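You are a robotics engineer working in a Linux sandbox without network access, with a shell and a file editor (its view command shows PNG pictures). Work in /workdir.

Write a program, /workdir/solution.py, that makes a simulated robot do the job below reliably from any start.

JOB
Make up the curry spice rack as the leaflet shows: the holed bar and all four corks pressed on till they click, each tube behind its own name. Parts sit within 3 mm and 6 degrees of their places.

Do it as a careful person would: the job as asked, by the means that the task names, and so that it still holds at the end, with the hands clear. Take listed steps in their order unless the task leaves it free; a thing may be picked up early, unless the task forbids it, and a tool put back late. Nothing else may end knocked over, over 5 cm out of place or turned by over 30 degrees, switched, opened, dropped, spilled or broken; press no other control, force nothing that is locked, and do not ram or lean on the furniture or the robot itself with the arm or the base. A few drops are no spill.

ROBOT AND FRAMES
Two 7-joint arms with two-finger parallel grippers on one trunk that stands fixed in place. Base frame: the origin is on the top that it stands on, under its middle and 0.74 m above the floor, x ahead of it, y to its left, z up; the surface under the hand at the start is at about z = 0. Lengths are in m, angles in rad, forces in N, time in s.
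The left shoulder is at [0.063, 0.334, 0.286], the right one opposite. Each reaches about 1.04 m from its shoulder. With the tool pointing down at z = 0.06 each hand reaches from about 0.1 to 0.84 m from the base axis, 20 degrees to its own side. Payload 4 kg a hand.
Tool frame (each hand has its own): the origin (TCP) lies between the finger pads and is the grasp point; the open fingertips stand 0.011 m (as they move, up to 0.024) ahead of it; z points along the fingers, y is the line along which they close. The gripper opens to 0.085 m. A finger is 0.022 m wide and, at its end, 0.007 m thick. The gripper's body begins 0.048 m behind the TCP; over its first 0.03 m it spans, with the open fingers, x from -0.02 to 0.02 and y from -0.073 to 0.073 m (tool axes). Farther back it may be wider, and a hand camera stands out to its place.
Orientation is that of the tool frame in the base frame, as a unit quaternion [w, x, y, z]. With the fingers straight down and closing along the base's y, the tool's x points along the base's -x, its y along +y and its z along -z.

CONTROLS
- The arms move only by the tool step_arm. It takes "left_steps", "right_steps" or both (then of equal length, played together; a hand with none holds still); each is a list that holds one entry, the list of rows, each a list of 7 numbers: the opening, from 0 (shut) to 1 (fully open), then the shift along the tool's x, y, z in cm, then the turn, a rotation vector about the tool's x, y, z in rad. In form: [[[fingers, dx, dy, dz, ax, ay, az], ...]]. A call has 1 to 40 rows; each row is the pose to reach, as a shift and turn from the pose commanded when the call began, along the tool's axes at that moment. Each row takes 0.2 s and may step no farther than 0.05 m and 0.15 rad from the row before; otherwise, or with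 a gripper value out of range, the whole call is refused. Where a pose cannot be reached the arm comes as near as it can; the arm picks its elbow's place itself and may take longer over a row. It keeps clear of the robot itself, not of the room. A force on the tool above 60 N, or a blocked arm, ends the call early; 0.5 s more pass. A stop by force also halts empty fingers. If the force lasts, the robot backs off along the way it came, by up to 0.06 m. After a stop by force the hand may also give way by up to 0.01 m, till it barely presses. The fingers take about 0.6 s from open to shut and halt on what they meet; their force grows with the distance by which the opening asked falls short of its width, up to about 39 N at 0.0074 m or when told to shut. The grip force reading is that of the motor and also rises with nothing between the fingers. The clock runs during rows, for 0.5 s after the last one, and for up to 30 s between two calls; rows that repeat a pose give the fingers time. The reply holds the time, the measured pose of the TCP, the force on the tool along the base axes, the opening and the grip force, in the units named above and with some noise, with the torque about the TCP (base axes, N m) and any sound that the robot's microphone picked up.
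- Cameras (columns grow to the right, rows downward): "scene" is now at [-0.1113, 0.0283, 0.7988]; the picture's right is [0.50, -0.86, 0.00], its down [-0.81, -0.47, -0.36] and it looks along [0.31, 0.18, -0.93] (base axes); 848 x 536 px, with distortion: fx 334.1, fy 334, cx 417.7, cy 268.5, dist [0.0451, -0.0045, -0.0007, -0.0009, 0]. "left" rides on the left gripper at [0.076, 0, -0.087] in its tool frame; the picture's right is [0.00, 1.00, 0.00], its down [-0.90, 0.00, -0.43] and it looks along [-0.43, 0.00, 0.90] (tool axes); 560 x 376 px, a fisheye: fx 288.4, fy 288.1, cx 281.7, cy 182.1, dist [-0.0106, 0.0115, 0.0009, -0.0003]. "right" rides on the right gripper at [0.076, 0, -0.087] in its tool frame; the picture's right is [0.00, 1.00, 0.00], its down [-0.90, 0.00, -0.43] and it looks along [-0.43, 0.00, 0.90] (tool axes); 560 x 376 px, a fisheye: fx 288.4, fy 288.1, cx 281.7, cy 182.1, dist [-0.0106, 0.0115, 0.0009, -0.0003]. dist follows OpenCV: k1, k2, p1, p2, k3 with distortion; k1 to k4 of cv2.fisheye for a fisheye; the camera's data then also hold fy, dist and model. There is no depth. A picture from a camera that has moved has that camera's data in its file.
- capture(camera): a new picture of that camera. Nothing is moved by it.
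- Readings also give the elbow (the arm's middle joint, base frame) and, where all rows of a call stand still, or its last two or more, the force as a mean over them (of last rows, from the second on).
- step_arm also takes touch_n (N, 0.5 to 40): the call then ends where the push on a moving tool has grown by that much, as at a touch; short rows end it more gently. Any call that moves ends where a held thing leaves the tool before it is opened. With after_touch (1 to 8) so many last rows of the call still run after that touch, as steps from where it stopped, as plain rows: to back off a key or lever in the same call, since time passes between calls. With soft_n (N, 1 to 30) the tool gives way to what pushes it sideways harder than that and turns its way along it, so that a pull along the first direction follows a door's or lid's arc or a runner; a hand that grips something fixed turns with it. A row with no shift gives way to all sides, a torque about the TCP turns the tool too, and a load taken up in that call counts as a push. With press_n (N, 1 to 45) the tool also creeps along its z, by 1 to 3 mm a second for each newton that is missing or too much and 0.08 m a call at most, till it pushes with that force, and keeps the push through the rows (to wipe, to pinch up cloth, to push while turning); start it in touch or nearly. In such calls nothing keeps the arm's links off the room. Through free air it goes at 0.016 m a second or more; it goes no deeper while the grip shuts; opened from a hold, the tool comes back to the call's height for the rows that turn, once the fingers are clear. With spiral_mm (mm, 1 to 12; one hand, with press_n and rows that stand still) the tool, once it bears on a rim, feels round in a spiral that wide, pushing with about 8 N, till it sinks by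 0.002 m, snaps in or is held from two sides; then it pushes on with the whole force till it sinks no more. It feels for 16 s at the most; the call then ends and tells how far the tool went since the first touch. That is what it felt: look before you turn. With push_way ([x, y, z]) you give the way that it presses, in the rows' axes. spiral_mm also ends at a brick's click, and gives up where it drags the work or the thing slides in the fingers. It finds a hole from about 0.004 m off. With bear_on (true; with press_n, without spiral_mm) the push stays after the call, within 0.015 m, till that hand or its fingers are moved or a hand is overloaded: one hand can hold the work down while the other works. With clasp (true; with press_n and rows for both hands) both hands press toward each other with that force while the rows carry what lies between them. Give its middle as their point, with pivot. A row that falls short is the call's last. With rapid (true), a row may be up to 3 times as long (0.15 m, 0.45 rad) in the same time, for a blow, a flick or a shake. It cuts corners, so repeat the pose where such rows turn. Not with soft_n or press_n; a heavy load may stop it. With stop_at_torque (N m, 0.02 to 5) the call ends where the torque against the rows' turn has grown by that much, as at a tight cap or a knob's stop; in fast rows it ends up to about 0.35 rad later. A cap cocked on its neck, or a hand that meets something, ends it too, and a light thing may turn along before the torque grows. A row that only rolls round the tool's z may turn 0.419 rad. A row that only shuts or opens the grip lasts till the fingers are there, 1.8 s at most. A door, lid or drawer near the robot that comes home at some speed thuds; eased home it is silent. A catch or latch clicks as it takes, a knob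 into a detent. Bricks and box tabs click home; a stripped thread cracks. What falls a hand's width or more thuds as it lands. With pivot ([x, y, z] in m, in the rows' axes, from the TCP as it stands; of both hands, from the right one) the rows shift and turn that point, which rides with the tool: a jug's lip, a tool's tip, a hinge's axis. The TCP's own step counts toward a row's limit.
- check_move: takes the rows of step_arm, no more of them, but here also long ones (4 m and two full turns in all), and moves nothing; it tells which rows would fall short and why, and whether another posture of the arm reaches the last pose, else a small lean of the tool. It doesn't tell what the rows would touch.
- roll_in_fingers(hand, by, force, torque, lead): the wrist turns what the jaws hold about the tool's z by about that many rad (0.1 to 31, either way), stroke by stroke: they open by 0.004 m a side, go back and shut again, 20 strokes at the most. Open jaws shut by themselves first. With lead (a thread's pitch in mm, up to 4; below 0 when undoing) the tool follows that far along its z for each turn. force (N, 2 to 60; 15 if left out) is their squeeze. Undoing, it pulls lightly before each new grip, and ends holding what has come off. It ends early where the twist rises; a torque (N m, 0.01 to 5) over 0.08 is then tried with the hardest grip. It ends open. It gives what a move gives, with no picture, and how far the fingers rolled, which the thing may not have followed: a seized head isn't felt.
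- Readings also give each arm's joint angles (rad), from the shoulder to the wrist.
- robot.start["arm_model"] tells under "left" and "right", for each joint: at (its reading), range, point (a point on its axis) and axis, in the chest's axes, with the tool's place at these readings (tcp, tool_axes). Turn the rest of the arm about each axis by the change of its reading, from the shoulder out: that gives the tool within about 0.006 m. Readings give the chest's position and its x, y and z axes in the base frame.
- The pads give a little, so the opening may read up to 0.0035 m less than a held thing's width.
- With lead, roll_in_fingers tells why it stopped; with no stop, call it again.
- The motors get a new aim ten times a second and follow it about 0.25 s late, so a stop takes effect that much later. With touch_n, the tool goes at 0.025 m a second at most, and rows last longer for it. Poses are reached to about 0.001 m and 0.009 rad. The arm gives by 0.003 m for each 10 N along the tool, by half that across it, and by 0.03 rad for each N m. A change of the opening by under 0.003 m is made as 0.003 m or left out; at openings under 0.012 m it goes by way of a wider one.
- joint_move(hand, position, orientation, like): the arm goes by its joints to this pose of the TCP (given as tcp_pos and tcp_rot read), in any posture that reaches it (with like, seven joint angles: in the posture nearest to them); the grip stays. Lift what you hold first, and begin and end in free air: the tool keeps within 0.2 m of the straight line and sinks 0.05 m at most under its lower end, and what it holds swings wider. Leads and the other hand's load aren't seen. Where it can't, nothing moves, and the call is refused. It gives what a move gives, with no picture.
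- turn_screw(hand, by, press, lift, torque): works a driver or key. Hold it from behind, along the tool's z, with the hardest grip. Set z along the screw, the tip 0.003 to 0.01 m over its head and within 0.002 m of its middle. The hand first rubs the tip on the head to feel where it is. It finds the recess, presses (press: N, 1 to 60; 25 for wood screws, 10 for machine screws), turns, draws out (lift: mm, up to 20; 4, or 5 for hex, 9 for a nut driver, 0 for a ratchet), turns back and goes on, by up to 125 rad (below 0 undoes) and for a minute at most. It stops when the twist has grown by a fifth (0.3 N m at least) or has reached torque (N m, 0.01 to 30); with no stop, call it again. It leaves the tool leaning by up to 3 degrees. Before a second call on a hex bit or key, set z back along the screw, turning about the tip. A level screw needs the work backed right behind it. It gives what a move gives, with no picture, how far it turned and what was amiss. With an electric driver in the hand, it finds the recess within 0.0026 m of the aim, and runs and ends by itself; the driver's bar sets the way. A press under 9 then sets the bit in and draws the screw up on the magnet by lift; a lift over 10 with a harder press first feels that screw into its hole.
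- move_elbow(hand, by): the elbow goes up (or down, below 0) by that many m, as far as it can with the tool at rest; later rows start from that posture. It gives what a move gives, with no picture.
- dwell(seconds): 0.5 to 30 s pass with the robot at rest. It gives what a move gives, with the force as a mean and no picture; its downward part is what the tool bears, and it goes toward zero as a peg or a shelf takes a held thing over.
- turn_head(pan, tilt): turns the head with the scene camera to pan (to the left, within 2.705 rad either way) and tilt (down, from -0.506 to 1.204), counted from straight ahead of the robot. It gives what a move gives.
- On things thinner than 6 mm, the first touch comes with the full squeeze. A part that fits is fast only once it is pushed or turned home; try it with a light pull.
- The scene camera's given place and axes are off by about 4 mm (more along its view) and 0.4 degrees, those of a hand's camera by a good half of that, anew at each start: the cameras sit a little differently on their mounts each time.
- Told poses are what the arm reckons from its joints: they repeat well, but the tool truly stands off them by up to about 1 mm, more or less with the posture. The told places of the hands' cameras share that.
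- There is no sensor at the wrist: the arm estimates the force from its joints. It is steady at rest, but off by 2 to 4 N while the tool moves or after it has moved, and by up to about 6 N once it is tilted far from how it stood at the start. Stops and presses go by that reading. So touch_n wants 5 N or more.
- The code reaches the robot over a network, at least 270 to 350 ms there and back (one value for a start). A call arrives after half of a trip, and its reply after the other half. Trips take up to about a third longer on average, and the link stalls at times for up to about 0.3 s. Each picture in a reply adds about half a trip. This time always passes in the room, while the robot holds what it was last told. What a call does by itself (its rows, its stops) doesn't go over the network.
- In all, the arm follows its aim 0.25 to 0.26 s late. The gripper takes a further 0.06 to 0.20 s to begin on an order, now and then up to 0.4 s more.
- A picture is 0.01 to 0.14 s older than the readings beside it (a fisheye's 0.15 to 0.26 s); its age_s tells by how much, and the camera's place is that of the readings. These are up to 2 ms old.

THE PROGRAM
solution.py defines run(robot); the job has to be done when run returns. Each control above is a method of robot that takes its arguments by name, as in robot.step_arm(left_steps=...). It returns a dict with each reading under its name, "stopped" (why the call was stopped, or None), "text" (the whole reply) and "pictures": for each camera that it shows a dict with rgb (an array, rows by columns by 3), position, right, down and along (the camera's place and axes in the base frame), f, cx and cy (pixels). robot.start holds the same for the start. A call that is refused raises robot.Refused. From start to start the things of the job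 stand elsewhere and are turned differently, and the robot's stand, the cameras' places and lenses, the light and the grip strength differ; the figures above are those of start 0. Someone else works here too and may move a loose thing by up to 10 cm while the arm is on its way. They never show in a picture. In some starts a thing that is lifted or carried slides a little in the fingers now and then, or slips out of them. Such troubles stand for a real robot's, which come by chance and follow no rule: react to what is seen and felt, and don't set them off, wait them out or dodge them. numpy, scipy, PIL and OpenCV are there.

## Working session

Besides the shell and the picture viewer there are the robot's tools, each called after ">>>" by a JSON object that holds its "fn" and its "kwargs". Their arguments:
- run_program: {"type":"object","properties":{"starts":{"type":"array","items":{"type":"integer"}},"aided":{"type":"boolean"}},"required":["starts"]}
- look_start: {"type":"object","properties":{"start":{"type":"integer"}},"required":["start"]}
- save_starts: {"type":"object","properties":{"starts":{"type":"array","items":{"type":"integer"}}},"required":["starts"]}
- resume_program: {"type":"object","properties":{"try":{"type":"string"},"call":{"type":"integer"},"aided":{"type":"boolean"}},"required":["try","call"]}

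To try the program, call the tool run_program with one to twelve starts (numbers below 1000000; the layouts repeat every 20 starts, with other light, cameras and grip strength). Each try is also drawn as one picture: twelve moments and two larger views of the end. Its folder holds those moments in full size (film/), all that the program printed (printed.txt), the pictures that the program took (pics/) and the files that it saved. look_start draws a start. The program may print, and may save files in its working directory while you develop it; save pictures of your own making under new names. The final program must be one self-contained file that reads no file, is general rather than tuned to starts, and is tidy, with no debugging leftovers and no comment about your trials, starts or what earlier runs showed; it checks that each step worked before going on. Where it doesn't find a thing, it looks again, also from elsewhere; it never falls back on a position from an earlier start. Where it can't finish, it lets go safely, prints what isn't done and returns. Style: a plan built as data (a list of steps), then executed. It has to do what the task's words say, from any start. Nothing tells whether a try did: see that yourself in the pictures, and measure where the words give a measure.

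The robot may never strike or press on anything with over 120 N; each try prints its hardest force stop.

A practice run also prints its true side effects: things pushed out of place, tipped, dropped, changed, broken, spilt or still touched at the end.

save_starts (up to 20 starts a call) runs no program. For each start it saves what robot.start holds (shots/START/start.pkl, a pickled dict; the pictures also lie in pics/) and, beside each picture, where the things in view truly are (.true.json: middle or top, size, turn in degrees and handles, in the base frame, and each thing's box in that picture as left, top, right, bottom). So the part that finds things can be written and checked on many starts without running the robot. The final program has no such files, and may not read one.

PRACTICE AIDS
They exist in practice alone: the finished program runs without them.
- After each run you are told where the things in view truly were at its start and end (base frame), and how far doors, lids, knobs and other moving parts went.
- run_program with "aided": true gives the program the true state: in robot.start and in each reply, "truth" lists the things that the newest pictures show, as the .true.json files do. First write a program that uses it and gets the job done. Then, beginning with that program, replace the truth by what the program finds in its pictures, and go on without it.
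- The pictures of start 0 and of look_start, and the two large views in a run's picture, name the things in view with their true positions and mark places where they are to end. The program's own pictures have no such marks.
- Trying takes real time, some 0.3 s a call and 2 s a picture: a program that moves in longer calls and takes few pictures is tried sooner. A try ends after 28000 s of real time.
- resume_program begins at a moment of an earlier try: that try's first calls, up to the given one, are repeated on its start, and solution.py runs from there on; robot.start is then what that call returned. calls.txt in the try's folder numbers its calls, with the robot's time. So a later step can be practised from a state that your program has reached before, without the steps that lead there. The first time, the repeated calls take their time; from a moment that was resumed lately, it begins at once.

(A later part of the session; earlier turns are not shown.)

```bash
cd /workdir/dev; cat p1_geometry.py p2_view.py
```

```text
"""Makes up the curry spice rack: the holed bar, the four tubes, the four corks.

The scene camera finds the things roughly, by colour. The hand cameras, which are
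first calibrated on the rack, measure them finely by fitting their edges.
"""
import itertools
from collections import namedtuple
from functools import lru_cache

import cv2
import numpy as np
from scipy.optimize import least_squares
from scipy.spatial.transform import Rotation

PI = np.pi
UP = np.array([0, 0, 1.0])
inv = np.linalg.inv
norm = np.linalg.norm


# ---------------------------------------------------------------- geometry

def wrap(angle):
    return (angle + PI) % (2 * PI) - PI


def frame(xyz=(0, 0, 0), yaw=0.0, pitch=0.0):
    """A 4 x 4 pose: turned by pitch about y, then by yaw about z."""
    c, s, cp, sp = np.cos(yaw), np.sin(yaw), np.cos(pitch), np.sin(pitch)
    return np.array([[c * cp, -s, c * sp, xyz[0]], [s * cp, c, s * sp, xyz[1]],
                     [-sp, 0, cp, xyz[2]], [0, 0, 0, 1.0]])


def twist(values):
    """The pose made of a shift (three values) and a rotation vector (three more)."""
    pose = frame(values[:3])
    pose[:3, :3] = cv2.Rodrigues(np.array(values[3:], float))[0]
    return pose


def shifted(pose, by):
    return frame(by) @ pose


def nudged(pose, values):
    """The pose shifted along, and turned in place about, the base axes."""
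    moved = shifted(pose, values[:3])
    moved[:3, :3] = twist(values)[:3, :3] @ pose[:3, :3]
    return moved


def about(pivot, move):
    """The move, with its turn made about the pivot."""
    return frame(pivot) @ move @ frame(np.negative(pivot))


def apply(pose, points):
    return np.asarray(points, float) @ pose[:3, :3].T + pose[:3, 3]


def yaw_of(pose):
    return np.arctan2(-pose[0, 1], pose[1, 1])


def turn_of(pose):
    return Rotation.from_matrix(pose[:3, :3]).as_rotvec()


# ---------------------------------------------------------------- the parts

# An upright prism: middle (x, y), half sides a and b, corner radius r, from z0 to z1.
# Its lower and upper edges are rounded by fillet0 and fillet1. Where glass bends the light,
# the far side of the upper edge shows higher by beyond.
Prism = namedtuple("Prism", "x y a b r z0 z1 fillet0 fillet1 beyond", defaults=(0, 0, 0))
# Solids hide what is behind them, glass does not; marks (holes, patches) show at their z1.
# spots tells, by colour, points that have that colour.
Shape = namedtuple("Shape", "solids marks spots glass", defaults=([], {}, []))


def disc(x, radius, z0, z1, *edges):
    return Prism(x, 0, radius, radius, radius, z0, z1, *edges)


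def grid(xs, ys, z):
    return [(x, y, z) for x in xs for y in ys]


def circle(radius, z, count=8):
    return [(radius * np.cos(a), radius * np.sin(a), z) for a in np.arange(count) * 2 * PI / count]


def near_side(radius, z):
    return [point for point in circle(radius, z, 16) if point[0] < -radius / 2]


def border(a, b, z):
    return grid(np.linspace(-0.8, 0.8, 5) * a, (-b, b), z) + grid((-a, a), (-b / 3, 0, b / 3), z)


SPICES = ("turmeric", "chilli", "cumin", "cardamom")
HOLE_X = (-0.057, -0.019, 0.019, 0.057)
WEB_X = (-0.076, -0.038, 0, 0.038, 0.076)
POST_X = (-0.086, 0.086)
BLOCK_X = (-0.078, -0.026, 0.026, 0.078)
PATCH_Y = -0.027
RACK_TOP, POCKET_FLOOR, POST_TOP, PIN_TOP = 0.022, 0.012, 0.070, 0.080
BLOCK_TOP, BLOCK_FLOOR = 0.030, 0.005
BAR_HEIGHT, TUBE_HEIGHT, SPICE_HEIGHT = 0.012, 0.115, 0.090
CORK_HEIGHT, PLUG_HEIGHT = 0.026, 0.013
BAR_WIDTH, WEB_WIDTH, RING_RADIUS = 0.044, 0.023, 0.0078
TUBE_RADIUS, CAP_RADIUS, PLUG_RADIUS = 0.0125, 0.0144, 0.0103
LEAFLET_LEAN, LEAFLET_LENGTH = 0.52, 0.305
# A tube's label goes this far round it to either side of its front, at these heights.
LABEL_SPAN, LABEL_HEIGHTS = 1.51, np.linspace(0.080, 0.086, 5)

RACK = Shape(
    [Prism(0, 0, 0.100, 0.037, 0.008, 0, RACK_TOP)]
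    + [disc(x, 0.0075, RACK_TOP, POST_TOP) for x in POST_X],
    [disc(x, 0.0133, POCKET_FLOOR, RACK_TOP) for x in HOLE_X]
    + [Prism(x, PATCH_Y, 0.012, 0.006, 0, RACK_TOP, RACK_TOP) for x in HOLE_X],
    {"pine": grid(WEB_X + (-0.094, 0.094), (-0.029, -0.015, 0.015, 0.029), RACK_TOP),
     "brown": grid(HOLE_X, (-0.004, 0.004), RACK_TOP),
     "table": border(0.115, 0.052, 0.012),
     **{spice: grid((x - 0.005, x + 0.005), (PATCH_Y,), RACK_TOP)
        for spice, x in zip(SPICES, HOLE_X)}})
BAR = Shape(
    [Prism(0, 0, 0.100, BAR_WIDTH / 2, 0.0085, 0, BAR_HEIGHT, 0.0006, 0.0006)],
    [disc(x, 0.0134, 0, BAR_HEIGHT) for x in HOLE_X]
    + [disc(x, r, BAR_HEIGHT, BAR_HEIGHT) for x in POST_X for r in (0.0038, RING_RADIUS)],
    {"brown": grid(WEB_X + (-0.094, 0.094), (-0.015, 0.015), BAR_HEIGHT),
     "shade": grid(HOLE_X, (-0.003, 0.003), BAR_HEIGHT / 2),
     "table": border(0.110, 0.032, BAR_HEIGHT / 2)})
BLOCK = Shape(
    [Prism(0, 0, 0.1103, 0.0301, 0.004, 0, BLOCK_TOP)], [],
    {"pale": border(0.102, 0.022, BLOCK_TOP), "table": border(0.126, 0.046, 0.018)})
TUBES = {spice: Shape(
    [disc(0, TUBE_RADIUS, 0, SPICE_HEIGHT, 0.001, 0.0016, 0.002)], [],
    {spice: [(0, 0, z) for z in (0.008, 0.02, 0.03, 0.04, 0.05, SPICE_HEIGHT)]},
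    [disc(0, TUBE_RADIUS, SPICE_HEIGHT, TUBE_HEIGHT, 0, 0.0005, -0.001)]) for spice in SPICES + ("spice",)}
CORK = Shape(
    [disc(0, CAP_RADIUS, PLUG_HEIGHT, CORK_HEIGHT, 0.0003, 0.0023),
     disc(0, PLUG_RADIUS, 0, PLUG_HEIGHT, 0.0013)], [],
    {"brown": circle(0.008, 0.020) + circle(0.003, 0.020, 3), "table": circle(0.024, 0.016, 12)})
TIN = Shape(
    [disc(0, 0.045, 0, 0.120)], [],
    {"white": near_side(0.045, 0.020) + near_side(0.045, 0.070), "pale": circle(0.033, 0.120),
     "table": near_side(0.060, 0)})
# The leaflet is a sheet in its y-z plane that leans back by LEAFLET_LEAN.
LEAFLET = Shape(
    [Prism(0.004, 0, 0.004, 0.212, 0, 0, LEAFLET_LENGTH)], [],
    {"white": grid((0,), np.linspace(-0.2, 0.2, 7), 0.008)
     + [(0, y, z) for y in (-0.202, 0.202) for z in (0.08, 0.16, 0.24)],
     "dim": [(0, y, z) for y in (-0.22, 0.22) for z in (0.008, 0.08, 0.16)],
     "table": grid((0,), np.linspace(-0.2, 0.2, 7), -0.010)})
ARM_FOOT = Shape([disc(0, 0.055, 0, 0.34)])
CAMERA_STAND = Shape([disc(0, 0.053, 0, 0.05)] + [
    Prism(x, 0, a, b, 0, z0, z1) for x, a, b, z0, z1 in [
        (-0.012, 0.088, 0.027, 0.04, 0.10), (-0.030, 0.040, 0.020, 0.10, 0.20),
        (-0.067, 0.045, 0.020, 0.20, 0.35), (-0.125, 0.060, 0.020, 0.35, 0.60)]])

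FACES = np.array([(np.cos(a), np.sin(a), 0) for a in np.arange(24) * PI / 12]
                 + [(0, 0, 1), (0, 0, -1)])


@lru_cache(maxsize=None)
def face_offsets(prism):
    """How far each of FACES lies from the origin, for the planes that bound a prism."""
    side = FACES[:-2, :2]
    reach = side @ (prism.x, prism.y) + abs(side) @ (prism.a - prism.r, prism.b - prism.r)
    return np.append(reach + prism.r, (prism.z1, -prism.z0))


@lru_cache(maxsize=None)
def outline(prism, spacing=0.002):
    """Points round a prism at z = 0, and their outward normals."""
    a, b, r = prism.a - prism.r, prism.b - prism.r, prism.r
    count = max(1, round(PI * r / 2 / spacing))
    rows = []
    for angle in np.linspace(0, 2 * PI, 4 * count, endpoint=False) + PI / 4 / count:
        c, s = np.cos(angle), np.sin(angle)
        rows.append((np.sign(c) * a + r * c, np.sign(s) * b + r * s, 0, c, s, 0))
    for sign in (-1, 1):
        rows += [(x, sign * prism.b, 0, 0, sign, 0)
                 for x in np.linspace(-a, a, round(1.4 * a / spacing) + 1)[1:-1]]
        rows += [(sign * prism.a, y, 0, sign, 0, 0)
                 for y in np.linspace(-b, b, round(2 * b / spacing) + 1)[1:-1]]
    rows = np.array(rows)
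    return rows[:, :3] + (prism.x, prism.y, 0), rows[:, 3:]


class Thing:
    """A shape at a pose. One that sits on a holder goes where the holder goes.

    A doubtful thing has to be looked at again before it is relied on.
    """

    def __init__(self, name, shape, pose, holder=None):
        self.name, self.shape = name, shape
        self.local, self.holder = pose, holder
        self.doubtful = False

    @property
    def pose(self):
        return self.local if self.holder is None else self.holder.pose @ self.local

    @property
    def place(self):
        return self.pose[:3, 3]

    @property
    def middle(self):
        top = max(prism.z1 for prism in self.shape.solids + self.shape.glass)
        return apply(self.pose, (0, 0, top / 2))

    @property
    def stands(self):
        """Whether it sits in a holder, or upright on the table."""
        return self.holder is not None or (self.pose[2, 2] > 0.999 and abs(self.place[2]) < 0.002)

    def hulls(self, spacing=0.005):
        """For each of its prisms, points on the two ends and half way up."""
        return [apply(self.pose, np.vstack([outline(prism, spacing)[0] + (0, 0, z)
                                            for z in np.linspace(prism.z0, prism.z1, 3)]))
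                for prism in self.shape.solids + self.shape.glass]

    def distance(self, points):
        """About how far the nearest of the points is from the thing; below zero inside it."""
        heights = apply(inv(self.pose), points) @ FACES.T
        return min((heights - face_offsets(prism)).max(-1).min()
                   for prism in self.shape.solids + self.shape.glass)

    def hides(self, eye, points, grown):
        """Which of the points the thing, grown by that much, hides from the eye."""
        back = inv(self.pose)
        start = apply(back, points) @ FACES.T
        slope = apply(back, eye) @ FACES.T - start + 1e-12
        hidden = np.zeros(len(start), bool)
        for solid in self.shape.solids:
            cross = (face_offsets(solid) + grown - start) / slope
            hidden |= (np.where(slope < 0, cross, 0).max(1, initial=0)
                       < np.where(slope > 0, cross, 1).min(1, initial=1))
        return hidden

    def edges(self, eye):
        """Points on the edges that would show from the eye, and their directions."""
        pose = self.pose
        eye = apply(inv(pose), eye)
        points, directions = [], []
        for prism in self.shape.solids + self.shape.glass + self.shape.marks:
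            solid = prism not in self.shape.marks
            ring, outward = outline(prism)
            sight = eye - ring - prism.z1 * UP
            wall = (prism.z1 - prism.z0) * (sight * outward).sum(1) / (sight ** 2).sum(1)
            wall = wall if solid else -wall
            # Of a wall that is seen at a graze, only the outer edge can be told.
            distinct = (wall <= 0) | (wall > 0.014)
            ends = [(prism.z1 + prism.beyond * (wall[:, None] < 0), prism.fillet1, UP)]
            if prism in self.shape.solids:
                ends.append((prism.z0, prism.fillet0, -UP))
            for z, fillet, face in ends:
                along = np.cross(UP, outward)
                sight = eye - ring - z * UP
                face_shows = sight @ face > 0
                contour = (abs(sight[:, 2:]) * outward
                           + abs((sight * outward).sum(1, keepdims=True)) * face)
                normal = np.where((face_shows != (wall > 0))[:, None], contour, outward + face)
                inset = fillet * (outward + face - normal / norm(normal, axis=1, keepdims=True))
                keep = distinct | ~face_shows
                points.append((ring + z * UP - inset)[keep])
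                directions.append(along[keep])
            away = eye[:2] - (prism.x, prism.y)
            if solid and prism.a == prism.r and norm(away) > 1.2 * prism.r:
                heights = np.arange(prism.z0 + 0.003, prism.z1 - 0.001, 0.0025)
                for sign in (-1, 1):
                    angle = np.arctan2(away[1], away[0]) + sign * np.arccos(prism.r / norm(away))
                    foot = (prism.x + prism.r * np.cos(angle), prism.r * np.sin(angle), 0)
                    points.append(foot + heights[:, None] * UP)
                    directions.append(np.tile(UP, (len(heights), 1)))
        return apply(pose, np.vstack(points)), np.vstack(directions) @ pose[:3, :3].T


def tip_reach(opening):
    """How far the fingertips stand ahead of the TCP at an opening."""
    return 0.057 * np.sqrt(1 - (opening / 0.114 - 0.103) ** 2) - 0.0327


def gripper_shape(opening):
    """The fingers, their links and the palm, in the tool frame."""
    half, tip = opening / 2, tip_reach(opening)
    outer = min(half + 0.045, 0.075)
    spans = [(0.011, half, half + 0.008, tip - 0.010, tip),
             (0.011, half, half + 0.014, tip - 0.038, tip - 0.010),
             (0.015, half, half + 0.030, tip - 0.052, tip - 0.036),
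             (0.020, min(half + 0.002, 0.4 * half + 0.008), outer, -0.052, tip - 0.045)]
    solids = [Prism(0, sign * (y0 + y1) / 2, a, (y1 - y0) / 2, 0, z0, z1)
              for a, y0, y1, z0, z1 in spans for sign in (-1, 1)]
    return Shape(solids + [Prism(0, 0, 0.020, 0.073, 0, -0.078, -0.048)], [])


@lru_cache(maxsize=None)
def hand_points(opening):
    """Points all over the gripper, the hand camera and the wrist, in the tool frame."""
    prisms = gripper_shape(opening).solids + [
        Prism(0.078, 0, 0.027, 0.022, 0, -0.135, -0.070), disc(0, 0.047, -0.36, -0.085),
        Prism(0.050, 0, 0.030, 0.047, 0.01, -0.19, -0.145)]
    return np.vstack([outline(prism, 0.012)[0] + (0, 0, z) for prism in prisms
                      for z in np.linspace(prism.z0, prism.z1, int((prism.z1 - prism.z0) / 0.02) + 2)])


def size_of(shape):
    """How far the shape reaches from its origin."""
    return max(((abs(p.x) + p.a) ** 2 + p.b ** 2 + p.z1 ** 2) ** 0.5
               for p in shape.solids + shape.glass)


# ---------------------------------------------------------------- pictures

def sample(image, pixels, outside=0.0):
    """The image's values at pixel places, an array that ends in (column, row)."""
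    flat = np.clip(pixels, -9, 9999).astype(np.float32).reshape(-1, 2)
    padded = np.resize(flat, (len(flat) // 1024 + 1, 1024, 2))
    values = cv2.remap(image, padded, None, cv2.INTER_LINEAR, borderValue=(outside,) * 4)
    values = values.reshape(-1, *image.shape[2:])[:len(flat)]
    return values.reshape(pixels.shape[:-1] + image.shape[2:])


def ramp(values, zero, one):
    return np.clip((values - zero) / (one - zero), 0, 1)


def colour_maps(rgb):
    """For each colour, how well each pixel has it. The blue table top is the reference."""
    red, green, blue = np.moveaxis(np.log(rgb + 8), -1, 0)
    warmth, tint, light = red - blue, green - (red + blue) / 2, green
    lit = (rgb[..., 2] > 50) & (abs(tint) < 0.12)
    table = lit & (warmth < np.percentile(warmth[lit], 10) + 0.18)
    warmth, tint, light = (v - np.median(v[table]) for v in (warmth, tint, light))
    wooden = ramp(warmth, 0.45, 0.80)
    white = ramp(light, 0.35, 0.60) * ramp(warmth, 0.85, 0.65)
    brown = wooden * ramp(light, 0.25, -0.05) * ramp(abs(tint - 0.1 * warmth), 0.40, 0.28)
    return {
        "table": ramp(warmth, 0.32, 0.18) * ramp(light, -1.8, -1.3),
        "pine": wooden * ramp(light, -0.35, 0.0) * ramp(abs(tint), 0.40, 0.25),
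        "brown": brown,
        "shade": ramp(light, -0.9, -1.5),
        "pale": ramp(warmth, 0.14, 0.26) * ramp(warmth, 0.85, 0.65) * ramp(light, -0.7, -0.4),
        "white": white,
        "dim": 1 - white,
        "turmeric": wooden * ramp(tint, 0.10, 0.25) * ramp(light, -0.45, -0.15)
        * ramp(tint - 0.38 * warmth, 0.04, -0.04),
        "chilli": ramp(warmth, 0.4, 0.7) * ramp(tint, -0.05, -0.18),
        "spice": np.maximum(wooden, ramp(tint, 0.10, 0.22)),
        "cumin": brown,
        "cardamom": ramp(tint, 0.10, 0.22) * ramp(tint - 0.33 * warmth, -0.05, 0.05)}


class View:
    """A picture with its camera. mount corrects the camera's told pose."""

    def __init__(self, picture, mount=np.eye(4), gripper=None):
        self.lens, self.mount, self.gripper = picture, mount, gripper
        self.told = frame(picture["position"])
        self.told[:3, :3] = np.column_stack([picture[k] for k in ("right", "down", "along")])
        self.rgb = cv2.GaussianBlur(np.asarray(picture["rgb"], np.float32), (0, 0), 0.6)
        self.colours = colour_maps(self.rgb)

    @property
    def eye(self):
        return (self.told @ self.mount)[:3, 3]

    def project(self, points):
        x, y, z = np.moveaxis(apply(inv(self.told @ self.mount), points), -1, 0)
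        k = self.lens["dist"]
        if self.lens["model"] == "fisheye":
            radius = np.hypot(x, y) + 1e-12
            angle = np.arctan2(radius, z)
            scale = angle * np.polyval([k[3], k[2], k[1], k[0], 1], angle ** 2) / radius
            u, v = x * scale, y * scale
        else:
            x, y = x / np.maximum(z, 0.01), y / np.maximum(z, 0.01)
            r2 = np.minimum(x * x + y * y, 4)
            scale = np.polyval([k[4], k[1], k[0], 1], r2)
            u = x * scale + 2 * k[2] * x * y + k[3] * (r2 + 2 * x * x)
            v = y * scale + 2 * k[3] * x * y + k[2] * (r2 + 2 * y * y)
        return np.stack([self.lens["f"] * u + self.lens["cx"],
                         self.lens["fy"] * v + self.lens["cy"]], -1)

    def shows(self, points, things=(), owner=None):
        """Which points lie in the picture with no thing or finger before them."""
        pixels = self.project(points)
        size = np.array(self.rgb.shape[1::-1])
        shown = ((pixels > 4) & (pixels < size - 5)).all(1)
        shown &= norm(pixels - size / 2, axis=1) < 0.44 * norm(size)
        for thing in list(things) + ([self.gripper] if self.gripper else []):
            grown = -0.0009 if thing is owner else 0.0012
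            shown[shown] = ~thing.hides(self.eye, points[shown], grown)
        return shown

    def covered(self, things):
        """A mask of the pixels that the things or the gripper take up."""
        height, width = self.rgb.shape[:2]
        mask = np.ones((height, width), np.uint8)
        cv2.circle(mask, (width // 2, height // 2), int(0.44 * np.hypot(width, height)), 0, -1)
        for thing in list(things) + ([self.gripper] if self.gripper else []):
            for hull in thing.hulls():
                hull = hull[hull[:, 2] < self.eye[2]]
                if len(hull):
                    pixels = np.clip(self.project(hull), -9999, 9999).round().astype(np.int32)
                    cv2.fillConvexPoly(mask, cv2.convexHull(pixels), 1)
        return cv2.dilate(mask, np.ones((3, 3))) > 0

    def visible_edges(self, parts, others):
        found = []
        for part in parts:
            points, directions = part.edges(self.eye)
            shown = self.shows(points, set(parts) | set(others), part)
            found.append((points[shown], directions[shown]))
        return [np.vstack(column) for column in zip(*found)]


class EdgeMatch:
    """Pairs the edges of a thing (the first part) with the picture's, within reach pixels."""

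    def __init__(self, view, parts, others, reach):
        self.view, self.root = view, parts[0]
        points, directions = view.visible_edges(parts, others)
        self.points = apply(inv(self.root.pose), points)
        self.slack = 0.8 + 0.0002 * view.lens["f"] / norm(points - view.eye, axis=1)
        pixels = view.project(points)
        along = view.project(points + 1e-4 * directions) - pixels
        along /= norm(along, axis=1, keepdims=True) + 1e-12
        self.across = along[:, ::-1] * (1, -1)
        steps = np.arange(-reach - 1, reach + 1.01, 0.5)
        lines = pixels[:, None] + steps[:, None] * self.across[:, None]
        profile = sum(sample(view.rgb, lines + k * along[:, None]) for k in (-1, 0, 1)) / 3
        slope = norm(profile[:, 2:] - profile[:, :-2], axis=2)
        before, here, after, steps = slope[:, :-2], slope[:, 1:-1], slope[:, 2:], steps[2:-2]
        peaks = here * ((here >= before) & (here > after))
        best = (np.sqrt(peaks) * np.exp(-(steps / reach) ** 2)).argmax(1)
        at = np.arange(len(best)), best
        bend = np.minimum(before[at] - 2 * here[at] + after[at], -1e-6)
        offset = steps[best] + np.clip(0.25 * (before[at] - after[at]) / bend, -0.5, 0.5)
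        self.pixels = pixels + offset[:, None] * self.across
        self.weights = ramp(peaks[at], 4, 14)

    def errors(self):
        pixels = self.view.project(apply(self.root.pose, self.points))
        return ((pixels - self.pixels) * self.across).sum(1)

    def residuals(self, scale):
        """The errors, bent so that their squares add up to a Cauchy loss."""
        errors = self.errors()
        return np.sign(errors) * scale * np.sqrt(self.weights * np.log1p((errors / scale) ** 2))

    def met(self):
        """Which of the edge points lie on an edge of the picture."""
        return (abs(self.errors()) < self.slack) & (self.weights > 0)


def spots_of(parts):
    """The coloured points of a thing (the first part) and of what sits on it, by colour."""
    spots = {}
    for part in parts:
        for colour, points in part.shape.spots.items():
            if part is parts[0] or colour not in ("table", "shade"):
                spots.setdefault(colour, []).append(apply(part.pose, points))
    return {colour: np.vstack(points) for colour, points in spots.items()}


def search(view, parts, others, area, turns, count=1):
    """The poses in an area (low and high corner) where the colours suit a thing best.

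    Gives (score, pose) pairs, the best first; turns count from the thing's present yaw.
    """
    root = parts[0]
    home = root.local
    cell = float(np.clip(view.eye[2] / 250, 0.0015, 0.003))
    spots = {colour: points - (*home[:2, 3], 0) for colour, points in spots_of(parts).items()}
    pad = int(max(norm(points[:, :2], axis=1).max() for points in spots.values()) / cell) + 2
    low, high = np.array(area, float)
    nx, ny = ((high - low) / cell).astype(int) + 1
    ground = np.zeros((nx + 2 * pad, ny + 2 * pad, 3))
    ground[..., :2] = low + (np.moveaxis(np.indices(ground.shape[:2]), 0, -1) - pad) * cell
    covered = view.covered(others)

    @lru_cache(maxsize=None)
    def pixels(z):
        return view.project(ground + (0, 0, z))

    @lru_cache(maxsize=None)
    def layer(colour, z):
        unseen = 0.75 if colour in ("table", "dim") else 0.3
        return sample(np.where(covered, np.float32(unseen), view.colours[colour]),
                      pixels(z), unseen)

    scores = []
    for turn in turns:
        score = np.zeros((nx, ny), np.float32)
        for colour, points in spots.items():
            turned = apply(frame(yaw=turn), points)
            cells = (turned[:, :2] / cell).round().astype(int) + pad
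            total = sum(layer(colour, round(z, 3))[i:i + nx, j:j + ny]
                        for (i, j), z in zip(cells, turned[:, 2]))
            score += min(len(points), 8) * np.log(0.1 + 0.9 * total / len(points))
        scores.append(cv2.blur(np.exp(score / sum(min(len(p), 8) for p in spots.values())), (3, 3)))
    scores = np.array(scores)
    places = ground[pad:-pad, pad:-pad]
    found = []
    for _ in range(count):
        k, i, j = np.unravel_index(scores.argmax(), scores.shape)
        near = norm(places - places[i, j], axis=2) < 0.024
        middle = places[near & (scores[k] >= scores[k, i, j] - 0.02)].mean(0)
        found.append((scores[k, i, j],
                      nudged(home, (*(middle[:2] - home[:2, 3]), 0, 0, 0, turns[k]))))
        scores[:, near] = 0
    return found


def fit(views, parts, others, freedom, pivot=None, reaches=(6, 4, 3, 2)):
    """Moves a thing (the first part) till its edges lie on those in the pictures.

    freedom tells how far it may well be off: three shifts, and three turns about the
    pivot, in its holder's axes. Gives the share of its edges that are met.
    """
    root, freedom = parts[0], np.array(freedom, float)
    start, free = root.local, freedom > 0
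    pivot = root.middle if pivot is None else pivot
    state = np.zeros(free.sum())

    def residuals(values):
        move = np.zeros(6)
        move[free] = values * freedom[free]
        root.local = about(pivot, twist(move)) @ start
        return np.concatenate([match.residuals(reach / 4) for match in matches] + [values])

    for reach in reaches:
        matches = [EdgeMatch(view, parts, others, reach) for view in views]
        if sum(len(match.points) for match in matches) < 16:
            return 0.0
        state = least_squares(residuals, state, method="lm", ftol=1e-4, max_nfev=100).x
        residuals(state)
    return np.concatenate([match.met() for match in matches]).mean()


def fit_mount(sightings, parts, others):
    """How a hand camera truly sits, from where its views show one thing; and the worst match."""
    root = parts[0]
    start, state = root.local, np.zeros(9)
    spread = np.array([0.003] * 3 + [0.005] * 3 + [0.02, 0.02, 0.1])

    def residuals(values):
        *mount, x, y, yaw = values * spread
        root.local = nudged(start, (x, y, 0, 0, 0, yaw))
        for view in sightings:
            view.mount = twist(mount)
        return np.concatenate([match.residuals(scale) for match in matches] + [values])

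    matches = []
    for view, pose in sightings.items():
        root.local = pose
        matches.append(EdgeMatch(view, parts, others, 3))
    for scale in (3.0, 1.0, 0.5, 0.5):
        state = least_squares(residuals, state, method="lm", ftol=1e-5).x
        residuals(state)
        matches = [EdgeMatch(view, parts, others, 2) for view in sightings]
    return twist((state * spread)[:6]), min(match.met().mean() for match in matches)


class Cloud:
    """For the cells of a box round a place: how well all views agree that a part is there."""

    def __init__(self, views, part, colour, others, place):
        self.part, self.random = part, np.random.default_rng(0)
        self.middle = apply(inv(part.pose), part.middle)
        self.inside, self.outside = (self.skin(by) - self.middle for by in (-0.002, 0.004))
        half = norm(self.outside, axis=1).max() + 0.09
        self.cell, self.low = half / 60, np.array([place[0] - half, place[1] - half, -0.005])
        cells = np.indices((120, 120, int(0.17 / self.cell)))
        places = self.low + self.cell * np.moveaxis(cells, 0, -1)
        self.values = np.zeros(places.shape[:3])
        self.values[1:-1, 1:-1, 2:-1] = 1
        for view in views:
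            suits = np.maximum(view.colours[colour], 0.7 * (1 - view.colours["table"]))
            suits = np.where(view.covered(others), 0.7 * suits, suits)
            suits[view.covered([])] = 0.7
            self.values *= sample(cv2.blur(suits, (3, 3)), view.project(places), 0.7)

    def skin(self, grown):
        """Points that far outside the part's solids."""
        points = []
        for prism in self.part.shape.solids:
            ring, outward = outline(prism, 0.007)
            count = int((prism.z1 - prism.z0) / 0.025) + 2
            points += [ring + grown * outward + (0, 0, z)
                       for z in np.linspace(prism.z0 - grown, prism.z1 + grown, count)]
        return np.vstack(points)

    def scores(self, places, turns):
        def mean(points):
            spots = np.swapaxes(turns @ points.T, 1, 2) + (places - self.low)[:, None]
            cells = np.clip((spots / self.cell).round(), 0, np.subtract(self.values.shape, 1))
            return self.values[tuple(np.moveaxis(cells.astype(int), -1, 0))].mean(1)

        return mean(self.inside) - 0.5 * mean(self.outside)

    def guesses(self, count, rest=None):
        """Likely poses of the part, by random climbs: as it may rest on the table, or any."""
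        weights = self.values.ravel() ** 4 + 1e-12
        seeds = self.random.choice(len(weights), 160 * count, p=weights / weights.sum())
        places = self.low + self.cell * np.column_stack(np.unravel_index(seeds, self.values.shape))
        turns = np.tile(np.eye(3), (len(places), 1, 1))
        shifts, spins = np.ones(3), np.ones(3)
        if rest is not None:
            lying = Thing("", self.part.shape, rest)
            places[:, 2] = lying.middle[2] - np.vstack(lying.hulls(0.001))[:, 2].min()
            turns, shifts, spins = turns @ rest[:3, :3], np.array([1, 1, 0]), np.array([0, 0, 1])

        def turned(spread):
            vectors = self.random.normal(0, spread, places.shape) * spins
            return Rotation.from_rotvec(vectors).as_matrix() @ turns

        turns = turned(3.0)
        scores = self.scores(places, turns)
        for size, kept in zip(np.geomspace(1, 0.06, 60), np.geomspace(len(places), count, 60)):
            new_places = places + self.random.normal(0, 4 * self.cell * size, places.shape) * shifts
            new_turns = turned(0.5 * size)
            new_scores = self.scores(new_places, new_turns)
            better = new_scores > scores
            for old, new in ((places, new_places), (turns, new_turns), (scores, new_scores)):
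                old[better] = new[better]
            best = np.argsort(-scores)[:round(kept)]
            places, turns, scores = places[best], turns[best], scores[best]
        for score, place, turn in zip(scores, places, turns):
            yield score, twist(np.append(place, turn_of(turn))) @ frame(-self.middle)
```

```bash
cd /workdir/dev; cat p3_hand.py p5_rig.py p9_dev.py
```

```text
# ---------------------------------------------------------------- the arms

class Setback(Exception):
    """A step didn't go as planned, and has to be begun again after a new look."""


MAX_OPENING, EMPTY_WIDTH = 0.085, 0.0102
UPPER_ARM, FOREARM, WRIST = 0.4208, 0.3143, 0.3095
ROW_SHIFT, ROW_TURN, ROWS = 0.035, 0.13, 40
# The turn of the hand, from its camera facing the shoulder, with the most room both ways.
EASY_ROLL = 0.4
PARKED_AZIMUTH, PARKED_RADIUS, PARKED_HEIGHT = 1.3, 0.36, 0.36


def tool_pose(position, yaw, lean=0.0):
    """The tool pointing down, its fingers leaning by lean towards the heading yaw."""
    return frame(position, yaw, PI - lean)


def lean_of(tool):
    return np.arctan2(-tool[2, 0], -tool[2, 2])


def between(start, end, step=ROW_SHIFT):
    """Poses on the straight way, a row apart; the start is left out."""
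    move = np.append(end[:3, 3] - start[:3, 3], turn_of(end @ inv(start)))
    count = int(max(norm(move[:3]) / step, norm(move[3:]) / ROW_TURN)) + 1
    return [nudged(start, move * k / count) for k in range(1, count + 1)]


class Hand:
    """One arm: its readings, the pose it was last told (aim), what it holds, and its moves."""

    def __init__(self, robot, name):
        self.robot, self.name = robot, name
        self.side = 1 if name == "left" else -1
        joints = robot.start["arm_model"][name]["point"]
        self.shoulder = np.add((*joints[0][:2], joints[1][2]), robot.start["chest position"])
        self.gripper, self.load = Thing("gripper", None, None), None
        self.mount, self.opening, self.clicks = np.eye(4), MAX_OPENING, 0
        self.parking = self.from_polar(
            (self.side * PARKED_AZIMUTH, PARKED_RADIUS, PARKED_HEIGHT, 0, 0))
        self.read(robot.start)
        self.aim = self.pose

    def read(self, reply):
        w, x, y, z = reply[self.name + "_tcp_rot"]
        self.pose = frame(reply[self.name + "_tcp_pos"])
        self.pose[:3, :3] = Rotation.from_quat([x, y, z, w]).as_matrix()
        self.width = reply[self.name + "_gripper_width"]
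        self.joints = reply[self.name + "_joint angles"]
        self.force = np.array(reply[self.name + "_ft_force"])  # DEV
        self.gripper.shape, self.gripper.local = gripper_shape(self.width), self.pose

    def look(self):
        picture = self.robot.capture(camera=self.name)["pictures"][self.name]
        return View(picture, self.mount, Thing("gripper", self.gripper.shape, self.pose))

    def points(self):
        """Points all over the hand and its load, in the tool frame."""
        points = [hand_points(round(max(self.width, self.opening), 3))]
        if self.load:
            points += Thing("", self.load.shape, self.load.local).hulls(0.01)
        return np.vstack(points)

    def polar(self, tool):
        """Azimuth and radius of the wrist about the shoulder; height, roll and lean of the tool."""
        x, y, _ = apply(tool, (0, 0, -WRIST)) - self.shoulder
        azimuth = np.arctan2(y, x)
        roll = wrap(yaw_of(tool) - azimuth - PI + self.side * EASY_ROLL)
        return np.array([azimuth, np.hypot(x, y), tool[2, 3], roll, lean_of(tool)])

    def from_polar(self, values):
        """The inverse of polar, with the radius kept within the arm's reach."""
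        azimuth, radius, height, roll, lean = values
        tool = tool_pose((0, 0, height), roll + azimuth + PI - self.side * EASY_ROLL, lean)
        wrist = apply(tool, (0, 0, -WRIST)) - self.shoulder
        limits = np.sqrt(np.maximum(np.array([0.256, 0.718]) ** 2 - wrist[2] ** 2, 0.17 ** 2))
        radius = np.clip(radius, *limits)
        tool[:2, 3] = radius * np.array([np.cos(azimuth), np.sin(azimuth)]) - wrist[:2]
        return tool

    def strain(self, tool):
        """How awkward a pose is for the arm: 0 if easy, infinite if out of reach."""
        azimuth, radius, _, roll, lean = self.polar(tool)
        wrist = apply(tool, (0, 0, -WRIST)) - self.shoulder
        span = norm(wrist)
        if not 0.257 < span < 0.717 or radius < 0.17 or abs(roll) > 2.75 or abs(lean) > 1.0:
            return np.inf
        slope = np.arctan2(wrist[2], radius) - np.arccos(
            (FOREARM ** 2 + span ** 2 - UPPER_ARM ** 2) / (2 * FOREARM * span))
        bend = np.arccos(np.clip(frame(yaw=azimuth, pitch=-slope)[:3, 0] @ tool[:3, 2], -1, 1))
        if bend > 1.9 or self.side * azimuth < -1.65:
            return np.inf
        return (ramp(span, 0.30, 0.257) + ramp(span, 0.55, 0.717) + 0.1 * abs(roll)
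                + 2 * ramp(abs(roll), 2.0, 2.75) + ramp(-self.side * azimuth, 1.3, 1.65))

    def rows(self, poses):
        """The poses as rows from the aim, with turns that run on past half a circle."""
        rows, before = [], np.zeros(3)
        for pose in poses:
            step = inv(self.aim) @ pose
            turn = turn_of(step)
            if norm(turn - before) > PI:
                turn = turn * (1 - 2 * PI / norm(turn))
            rows.append([self.opening / MAX_OPENING, *(100 * step[:3, 3]), *turn])
            before = turn
        return {self.name + "_steps": [np.array(rows).tolist()]}

    def can_follow(self, poses):
        try:
            return "fall short" not in self.robot.check_move(**self.rows(poses))["text"]
        except self.robot.Refused:
            return False

    def play(self, poses, **options):
        """Goes through the poses, one to a row. Gives why it was stopped, or None."""
        for first in range(0, len(poses), ROWS):
            batch = poses[first:first + ROWS]
            reply = self.robot.step_arm(**self.rows(batch), **options)
            self.read(reply)
            self.clicks += any(word in str(reply.get("heard")) for word in ("snap", "click"))
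            self.aim = batch[-1].copy()
            if norm(self.pose[:3, 3] - self.aim[:3, 3]) > 0.0009:
                self.aim[:3, 3] = self.pose[:3, 3]
            if norm(turn_of(inv(self.aim) @ self.pose)) > 0.008:
                self.aim[:3, :3] = self.pose[:3, :3]
            if self.load and "left the tool" in str(reply["stopped"]):
                self.play([self.aim] * 4)
            if self.load and self.width < EMPTY_WIDTH:
                raise Setback(f"the {self.leave_load().name} slipped out of the fingers")
            if reply["stopped"]:
                return reply["stopped"]
            if "press_n" not in options and not self.is_at(batch[-1], 0.025):
                return "the arm fell short"
        return None

    def is_at(self, pose, within):
        return (norm(self.pose[:3, 3] - pose[:3, 3]) < within
                and norm(turn_of(inv(pose) @ self.pose)) < 0.08)

    def follow(self, waypoints, step=ROW_SHIFT):
        """Goes through free air by straight stretches."""
        poses = [self.aim]
        for waypoint in waypoints:
            poses += between(poses[-1], waypoint, step)
        stopped = self.play(poses[1:])
        if stopped:
            raise Setback(f"the {self.name} hand didn't get through: {stopped}")

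    def shift(self, by, step=0.015):
        self.follow([shifted(self.aim, by)], step)

    def feel(self, target, step=0.004, force=7.0):
        """Goes towards the target till it touches something. Tells whether it did."""
        return self.play(between(self.aim, target, step), touch_n=force) is not None

    def push(self, force):
        """Pushes straight down with a force, from where the tool touches."""
        down = (-self.aim[2, :3]).tolist()
        self.play([self.aim] * 4, press_n=force, push_way=down)

    def set_fingers(self, opening):
        self.opening = opening
        self.play([self.aim])

    def leave_load(self):
        """Takes the load to be somewhere on the table below, and gives it."""
        part, self.load = self.load, None
        lowest = np.vstack(part.hulls())[:, 2].min()
        part.local, part.holder, part.doubtful = shifted(part.pose, -lowest * UP), None, True
        return part

    def let_go(self, opening):
        self.leave_load()
        self.set_fingers(opening)

    def unwind(self):
        """Goes up and to the parking place by its joints, to have them all in mid range."""
        azimuth, radius, height, roll, lean = self.polar(self.pose)
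        if height < PARKED_HEIGHT - 0.01:
            self.play(between(self.aim, self.from_polar((azimuth, radius, 0.38, roll, lean))))
        x, y, z, w = Rotation.from_matrix(self.parking[:3, :3]).as_quat().tolist()
        self.read(self.robot.joint_move(
            hand=self.name, position=self.parking[:3, 3].tolist(), orientation=[w, x, y, z],
            like=[-PARKED_AZIMUTH, 0.1, 0.0, 1.6, 0.0, 1.45, EASY_ROLL]))
        self.aim = self.pose


# ---------------------------------------------------------------- getting about and looking

TRAVEL_HEIGHT = 0.20
HEAD_POSES = ((0.0, 1.15), (0.45, 1.0), (-0.45, 1.0))
# Roll of the hand, its height, and how far short of the rack it stands.
CALIBRATION_VIEWS = ((-1.9, 0.24, 0.0), (-0.8, 0.14, -0.02), (0.3, 0.19, 0.05),
                     (1.2, 0.14, 0.0), (2.2, 0.20, -0.04))
SWEEP_PLACES = ((0.15, 0.0), (0.12, 0.14), (0.30, 0.08), (0.42, 0.15), (0.36, 0.34),
                (0.25, 0.50), (0.55, 0.38))


def arc(hand, start, end, height):
    """Waypoints up from the start, round the shoulder at a height, and down to the end."""
    first, last = hand.polar(start), hand.polar(end)
    first[2], last[2] = max(first[2], height), max(last[2], height)
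    change = abs(last - first)
    count = int(max(change[0] / 0.25, change[3] / 0.5, change[4] / 0.25)) + 1
    return [hand.from_polar(values) for values in np.linspace(first, last, count + 1)] + [end]


class Rig:
    """The robot at the table: moves that keep clear of the things, and pictures of them."""

    def __init__(self, robot):
        self.robot = robot
        self.hands = [Hand(robot, name) for name in ("left", "right")]
        self.table = Table(self.hands)
        self.head, self.scene_shift = None, np.zeros(3)

    def gap(self, hand, tool):
        """How near the hand at a pose, and what it holds, come to any thing."""
        return self.table.clearance(apply(tool, hand.points()), [hand.load])

    def way(self, hand, target):
        """Waypoints to a pose, over all that stands in the way."""
        for height in np.arange(0.11 if hand.load else TRAVEL_HEIGHT, 0.42, 0.03):
            way = arc(hand, hand.aim, target, height)
            poses = [p for a, b in zip(way[:-2], way[1:-1]) for p in between(a, b, 0.02)]
            if all(min(self.gap(hand, pose), self.gap(hand, shifted(pose, -0.02 * UP))) > 0.012
                   for pose in poses):
                break
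        return way

    def travel(self, hand, target):
        self.park_all(but=hand)
        hand.follow(self.way(hand, target))

    def park_all(self, but=None):
        for hand in self.hands:
            if hand is not but and not hand.is_at(hand.parking, 0.03):
                way = self.way(hand, hand.parking)
                if hand.can_follow(way):
                    hand.follow(way)
                if abs(hand.joints[2]) > 0.6 or not hand.is_at(hand.parking, 0.03):
                    hand.unwind()

    def hand_view(self, hand, place, roll, height, short=0.0):
        """A hand's picture of a place, from the nearest pose that is clear and within reach."""
        self.park_all(but=hand)
        x, y = np.subtract(place[:2], hand.shoulder[:2])
        for z in height + np.arange(10) * 0.03:
            tool = hand.from_polar((np.arctan2(y, x), np.hypot(x, y), z, roll, 0))
            values = hand.polar(tool @ frame((short, 0, 0)))
            values[1] = np.clip(values[1], 0.25, 0.62)
            tool = hand.from_polar(values)
            if (self.table.clearance(apply(tool, hand_points(MAX_OPENING))) > 0.03
                    and hand.can_follow(self.way(hand, tool))):
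                self.travel(hand, tool)
                if hand.opening < MAX_OPENING:
                    hand.set_fingers(MAX_OPENING)
                break
        return hand.look()

    def scene_view(self, head=HEAD_POSES[0]):
        self.park_all()
        if head != self.head:
            self.robot.turn_head(pan=head[0], tilt=head[1])
            self.head = head
        view = View(self.robot.capture(camera="scene")["pictures"]["scene"])
        view.told = shifted(view.told, self.scene_shift)
        return view

    def views(self):
        """Ever more pictures of the table: from the head, then from the hands."""
        for head in HEAD_POSES:
            yield self.scene_view(head)
        for hand, (x, y) in itertools.product(self.hands, SWEEP_PLACES):
            yield self.hand_view(hand, (x, hand.side * y), hand.side * 1.2, 0.22)

    def close_views(self, part):
        """Pictures of a part's place from three sides."""
        hand = min(self.hands, key=lambda h: abs(norm((part.middle - h.shoulder)[:2]) - 0.4))
        height = max(0.08 + size_of(part.shape), 0.14)
        return [self.hand_view(hand, part.middle, roll, height) for roll in (-1.9, 0, 1.9)]

    def calibrate_hand(self, hand, rack):
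        sightings, flat = {}, rack.local
        for roll, height, short in CALIBRATION_VIEWS:
            view = self.hand_view(hand, rack.place, roll, height, short)
            if self.table.seek(view, rack, 0.03, (0.01, 0.01, 0.005, 0, 0, 0.1)):
                sightings[view] = rack.local
            rack.local = flat
        if len(sightings) < len(CALIBRATION_VIEWS) - 1:
            raise Setback("the rack is no longer where it was")
        mount, match = fit_mount(sightings, [rack], self.table.others([rack]))
        log('mount', (mount[:3, 3] * 1000).round(2), (turn_of(mount) * 1000).round(1), len(sightings))  # DEV
        log('calib', rack, match, flat)  # DEV
        if match < 0.65 or norm(mount[:2, 3]) > 0.008:
            rack.local = flat
            raise Setback("the pictures of the rack don't agree")
        hand.mount = mount

    def calibrate_scene(self, rack):
        """Shifts what the scene camera sees onto what the hands have measured."""
        measured = rack.local
        if self.table.seek(self.scene_view(), rack, 0.025):
            self.scene_shift = measured[:3, 3] - rack.place
            for thing in self.table.loose():
                thing.local = shifted(thing.local, self.scene_shift)
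            rack.local = measured




import pickle, time
TRUTH = []
CALLS = [0, 0.0]
FAULTS = dict(cork=2,chilli=1)
KEEP = ''
PLAN = [x for i, x in enumerate(PLAN) if i < 4 or __import__('re').search(KEEP, x.words)]
def log(*a):
    if len(a) >= 4 and isinstance(a[1], Thing):
        t, before = a[1], a[3]
        d = inv(before) @ t.local
        c = t.middle if t.name != 'rack' else apply(t.pose, (0, 0, .04))
        text = f'{a[0]} {t.name} q={a[2]:.2f} at {c.round(3)} d={((t.local - before)[:3, 3] * 1000).round(1)} r={np.degrees(turn_of(d)).round(1)}'
        m = [x for x in TRUTH if t.name in x['name'] and ('tin' in x['name']) == (t.name == 'tin')]
        if m and t.name != 'leaflet':
            b = min(m, key=lambda x: norm(c - x['centre']))
            text += f" ERR {((c - b['centre']) * 1000).round(1)} yaw {np.degrees(wrap(2 * (yaw_of(t.pose) - np.radians(b['yaw']))) / 2):.1f} tilt {b['tilt']}/{np.degrees(np.arccos(np.clip(t.pose[2, 2], -1, 1))):.1f}"
        a = [text, *a[4:]]
    if LOG_FILE:
        with open(LOG_FILE, 'a') as f: print(f'[{CALLS[0]} {CALLS[1]:.0f}s]', *a, file=f)
    if not LOG_FILE or a[0] in ('SETBACK', 'DROPPED', 'REFUSED', 'VERDICT'): print(CALLS[0], *[str(x)[:110 if LOG_FILE else 999] for x in a])
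LOG_FILE = None
class Spy:
    def __init__(s, r):
        global LOG_FILE
        LOG_FILE = 'log.txt'
        s.r = r; s.start = r.start; s.Refused = r.Refused; s.last = r.start; s.job = None; s.snaps = 0; s.fell = None
        s.rng = np.random.default_rng(); s.faults = dict(FAULTS)
        np.set_printoptions(suppress=True, linewidth=200)
    def verdict(s):
        s.job.rig.scene_view()
        if not [t for t in TRUTH if 'rack' in t['name']]: return log('VERDICT', 'no truth; snaps', s.snaps)
        r = [t for t in TRUTH if 'rack' in t['name']][0]
        back = inv(frame((*r['centre'][:2], 0), np.radians(r['yaw'])))
        want = [('bar', (0, 0, .076))] + [(sp + ' tube', (x, 0, .0695)) for sp, x in zip(SPICES, HOLE_X)] + [('cork', (x, 0, .127)) for x in HOLE_X]
        errs = [min([norm(apply(back, t['centre']) - p) for t in TRUTH if n in t['name']] + [9]) * 1000 for n, p in want]
        yaws = [round((t['yaw'] - r['yaw'] + 180) % 360 - 180) for t in TRUTH if 'tube' in t['name']]
        log('VERDICT', 'OK' if max(errs) < 3 and s.snaps == 5 else 'BAD', np.round(errs, 1), yaws, 'snaps', s.snaps, 'cpu', round(time.process_time()))
    def inject(s, kw):
        for h in s.job.rig.hands:
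            rows = kw.get(h.name + '_steps', [[]])[0]
            if h.load and s.faults.get(h.load.name, 0) > 0 and s.rng.random() < (len(rows) * .2 + 2.5) / 12 and 'touch_n' not in kw and rows and rows[0][0] == 0 and any(x.function == "put" for x in __import__("inspect").stack()):
                s.faults[h.load.name] -= 1
                k = int(s.rng.integers(1, len(rows) + 1))
                op = (h.width + .004) / MAX_OPENING
                cut = rows[:k] + [[op] + r[1:] for r in (rows + rows[-1:] * 2)[k:k + 2]]
                cut += [cut[-1]] * 2
                s.r.step_arm(**{h.name + '_steps': [cut]})
                o = s.r.step_arm(**{h.name + '_steps': [[[0] * 7]]})
                o['stopped'] = f'injected drop at row {k} of {len(rows)}: the held thing left the tool'
                return o
    def __getattr__(s, n):
        def f(**kw):
            CALLS[0] += 1
            try: o = (n == 'step_arm' and s.job and s.inject(kw)) or getattr(s.r, n)(**kw)
            except s.Refused as e:
                log('REFUSED', n, e); raise
            if 'time_s' in o: CALLS[1] = o['time_s']; s.last = o
            if n == 'capture':
                TRUTH[:] = o.get('truth', [])
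                T = s.job.table.things
                state = dict(things=[(t.name, t.local, T.index(t.holder) if t.holder in T else None if t.holder is None else 'hand', t.doubtful) for t in T],
                             mounts=[h.mount for h in s.job.rig.hands], shift=s.job.rig.scene_shift, hold=s.job.grasp and s.job.grasp.hold)
                pickle.dump(({**{k: v for k, v in s.last.items() if k != 'pictures'}, 'state': state}, o), open(f'cap{CALLS[0]:03d}.pkl', 'wb'))
                if s.fell and kw['camera'] == 'scene':
                    log('DROPPED', s.fell, [(t['centre'], t['tilt']) for t in TRUTH if s.fell in t['name'] and 'tin' not in t['name'] and (s.fell != 'cork' or t['tilt'] > 3)]); s.fell = None
            if n == 'check_move' and 'short' in o['text']: log('CHECK', o['text'][:250])
            st = o.get('stopped')
            if st and 'left the tool' in st: s.fell = [h.load.name for h in s.job.rig.hands if h.load][:1] and [h.load.name for h in s.job.rig.hands if h.load][0]
            if st and 'as much as was asked' not in st: log('STOPPED', st)
            if o.get('heard'): log('HEARD', o['heard']); s.snaps += 'snap' in o['heard']
            return o
        return f
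```

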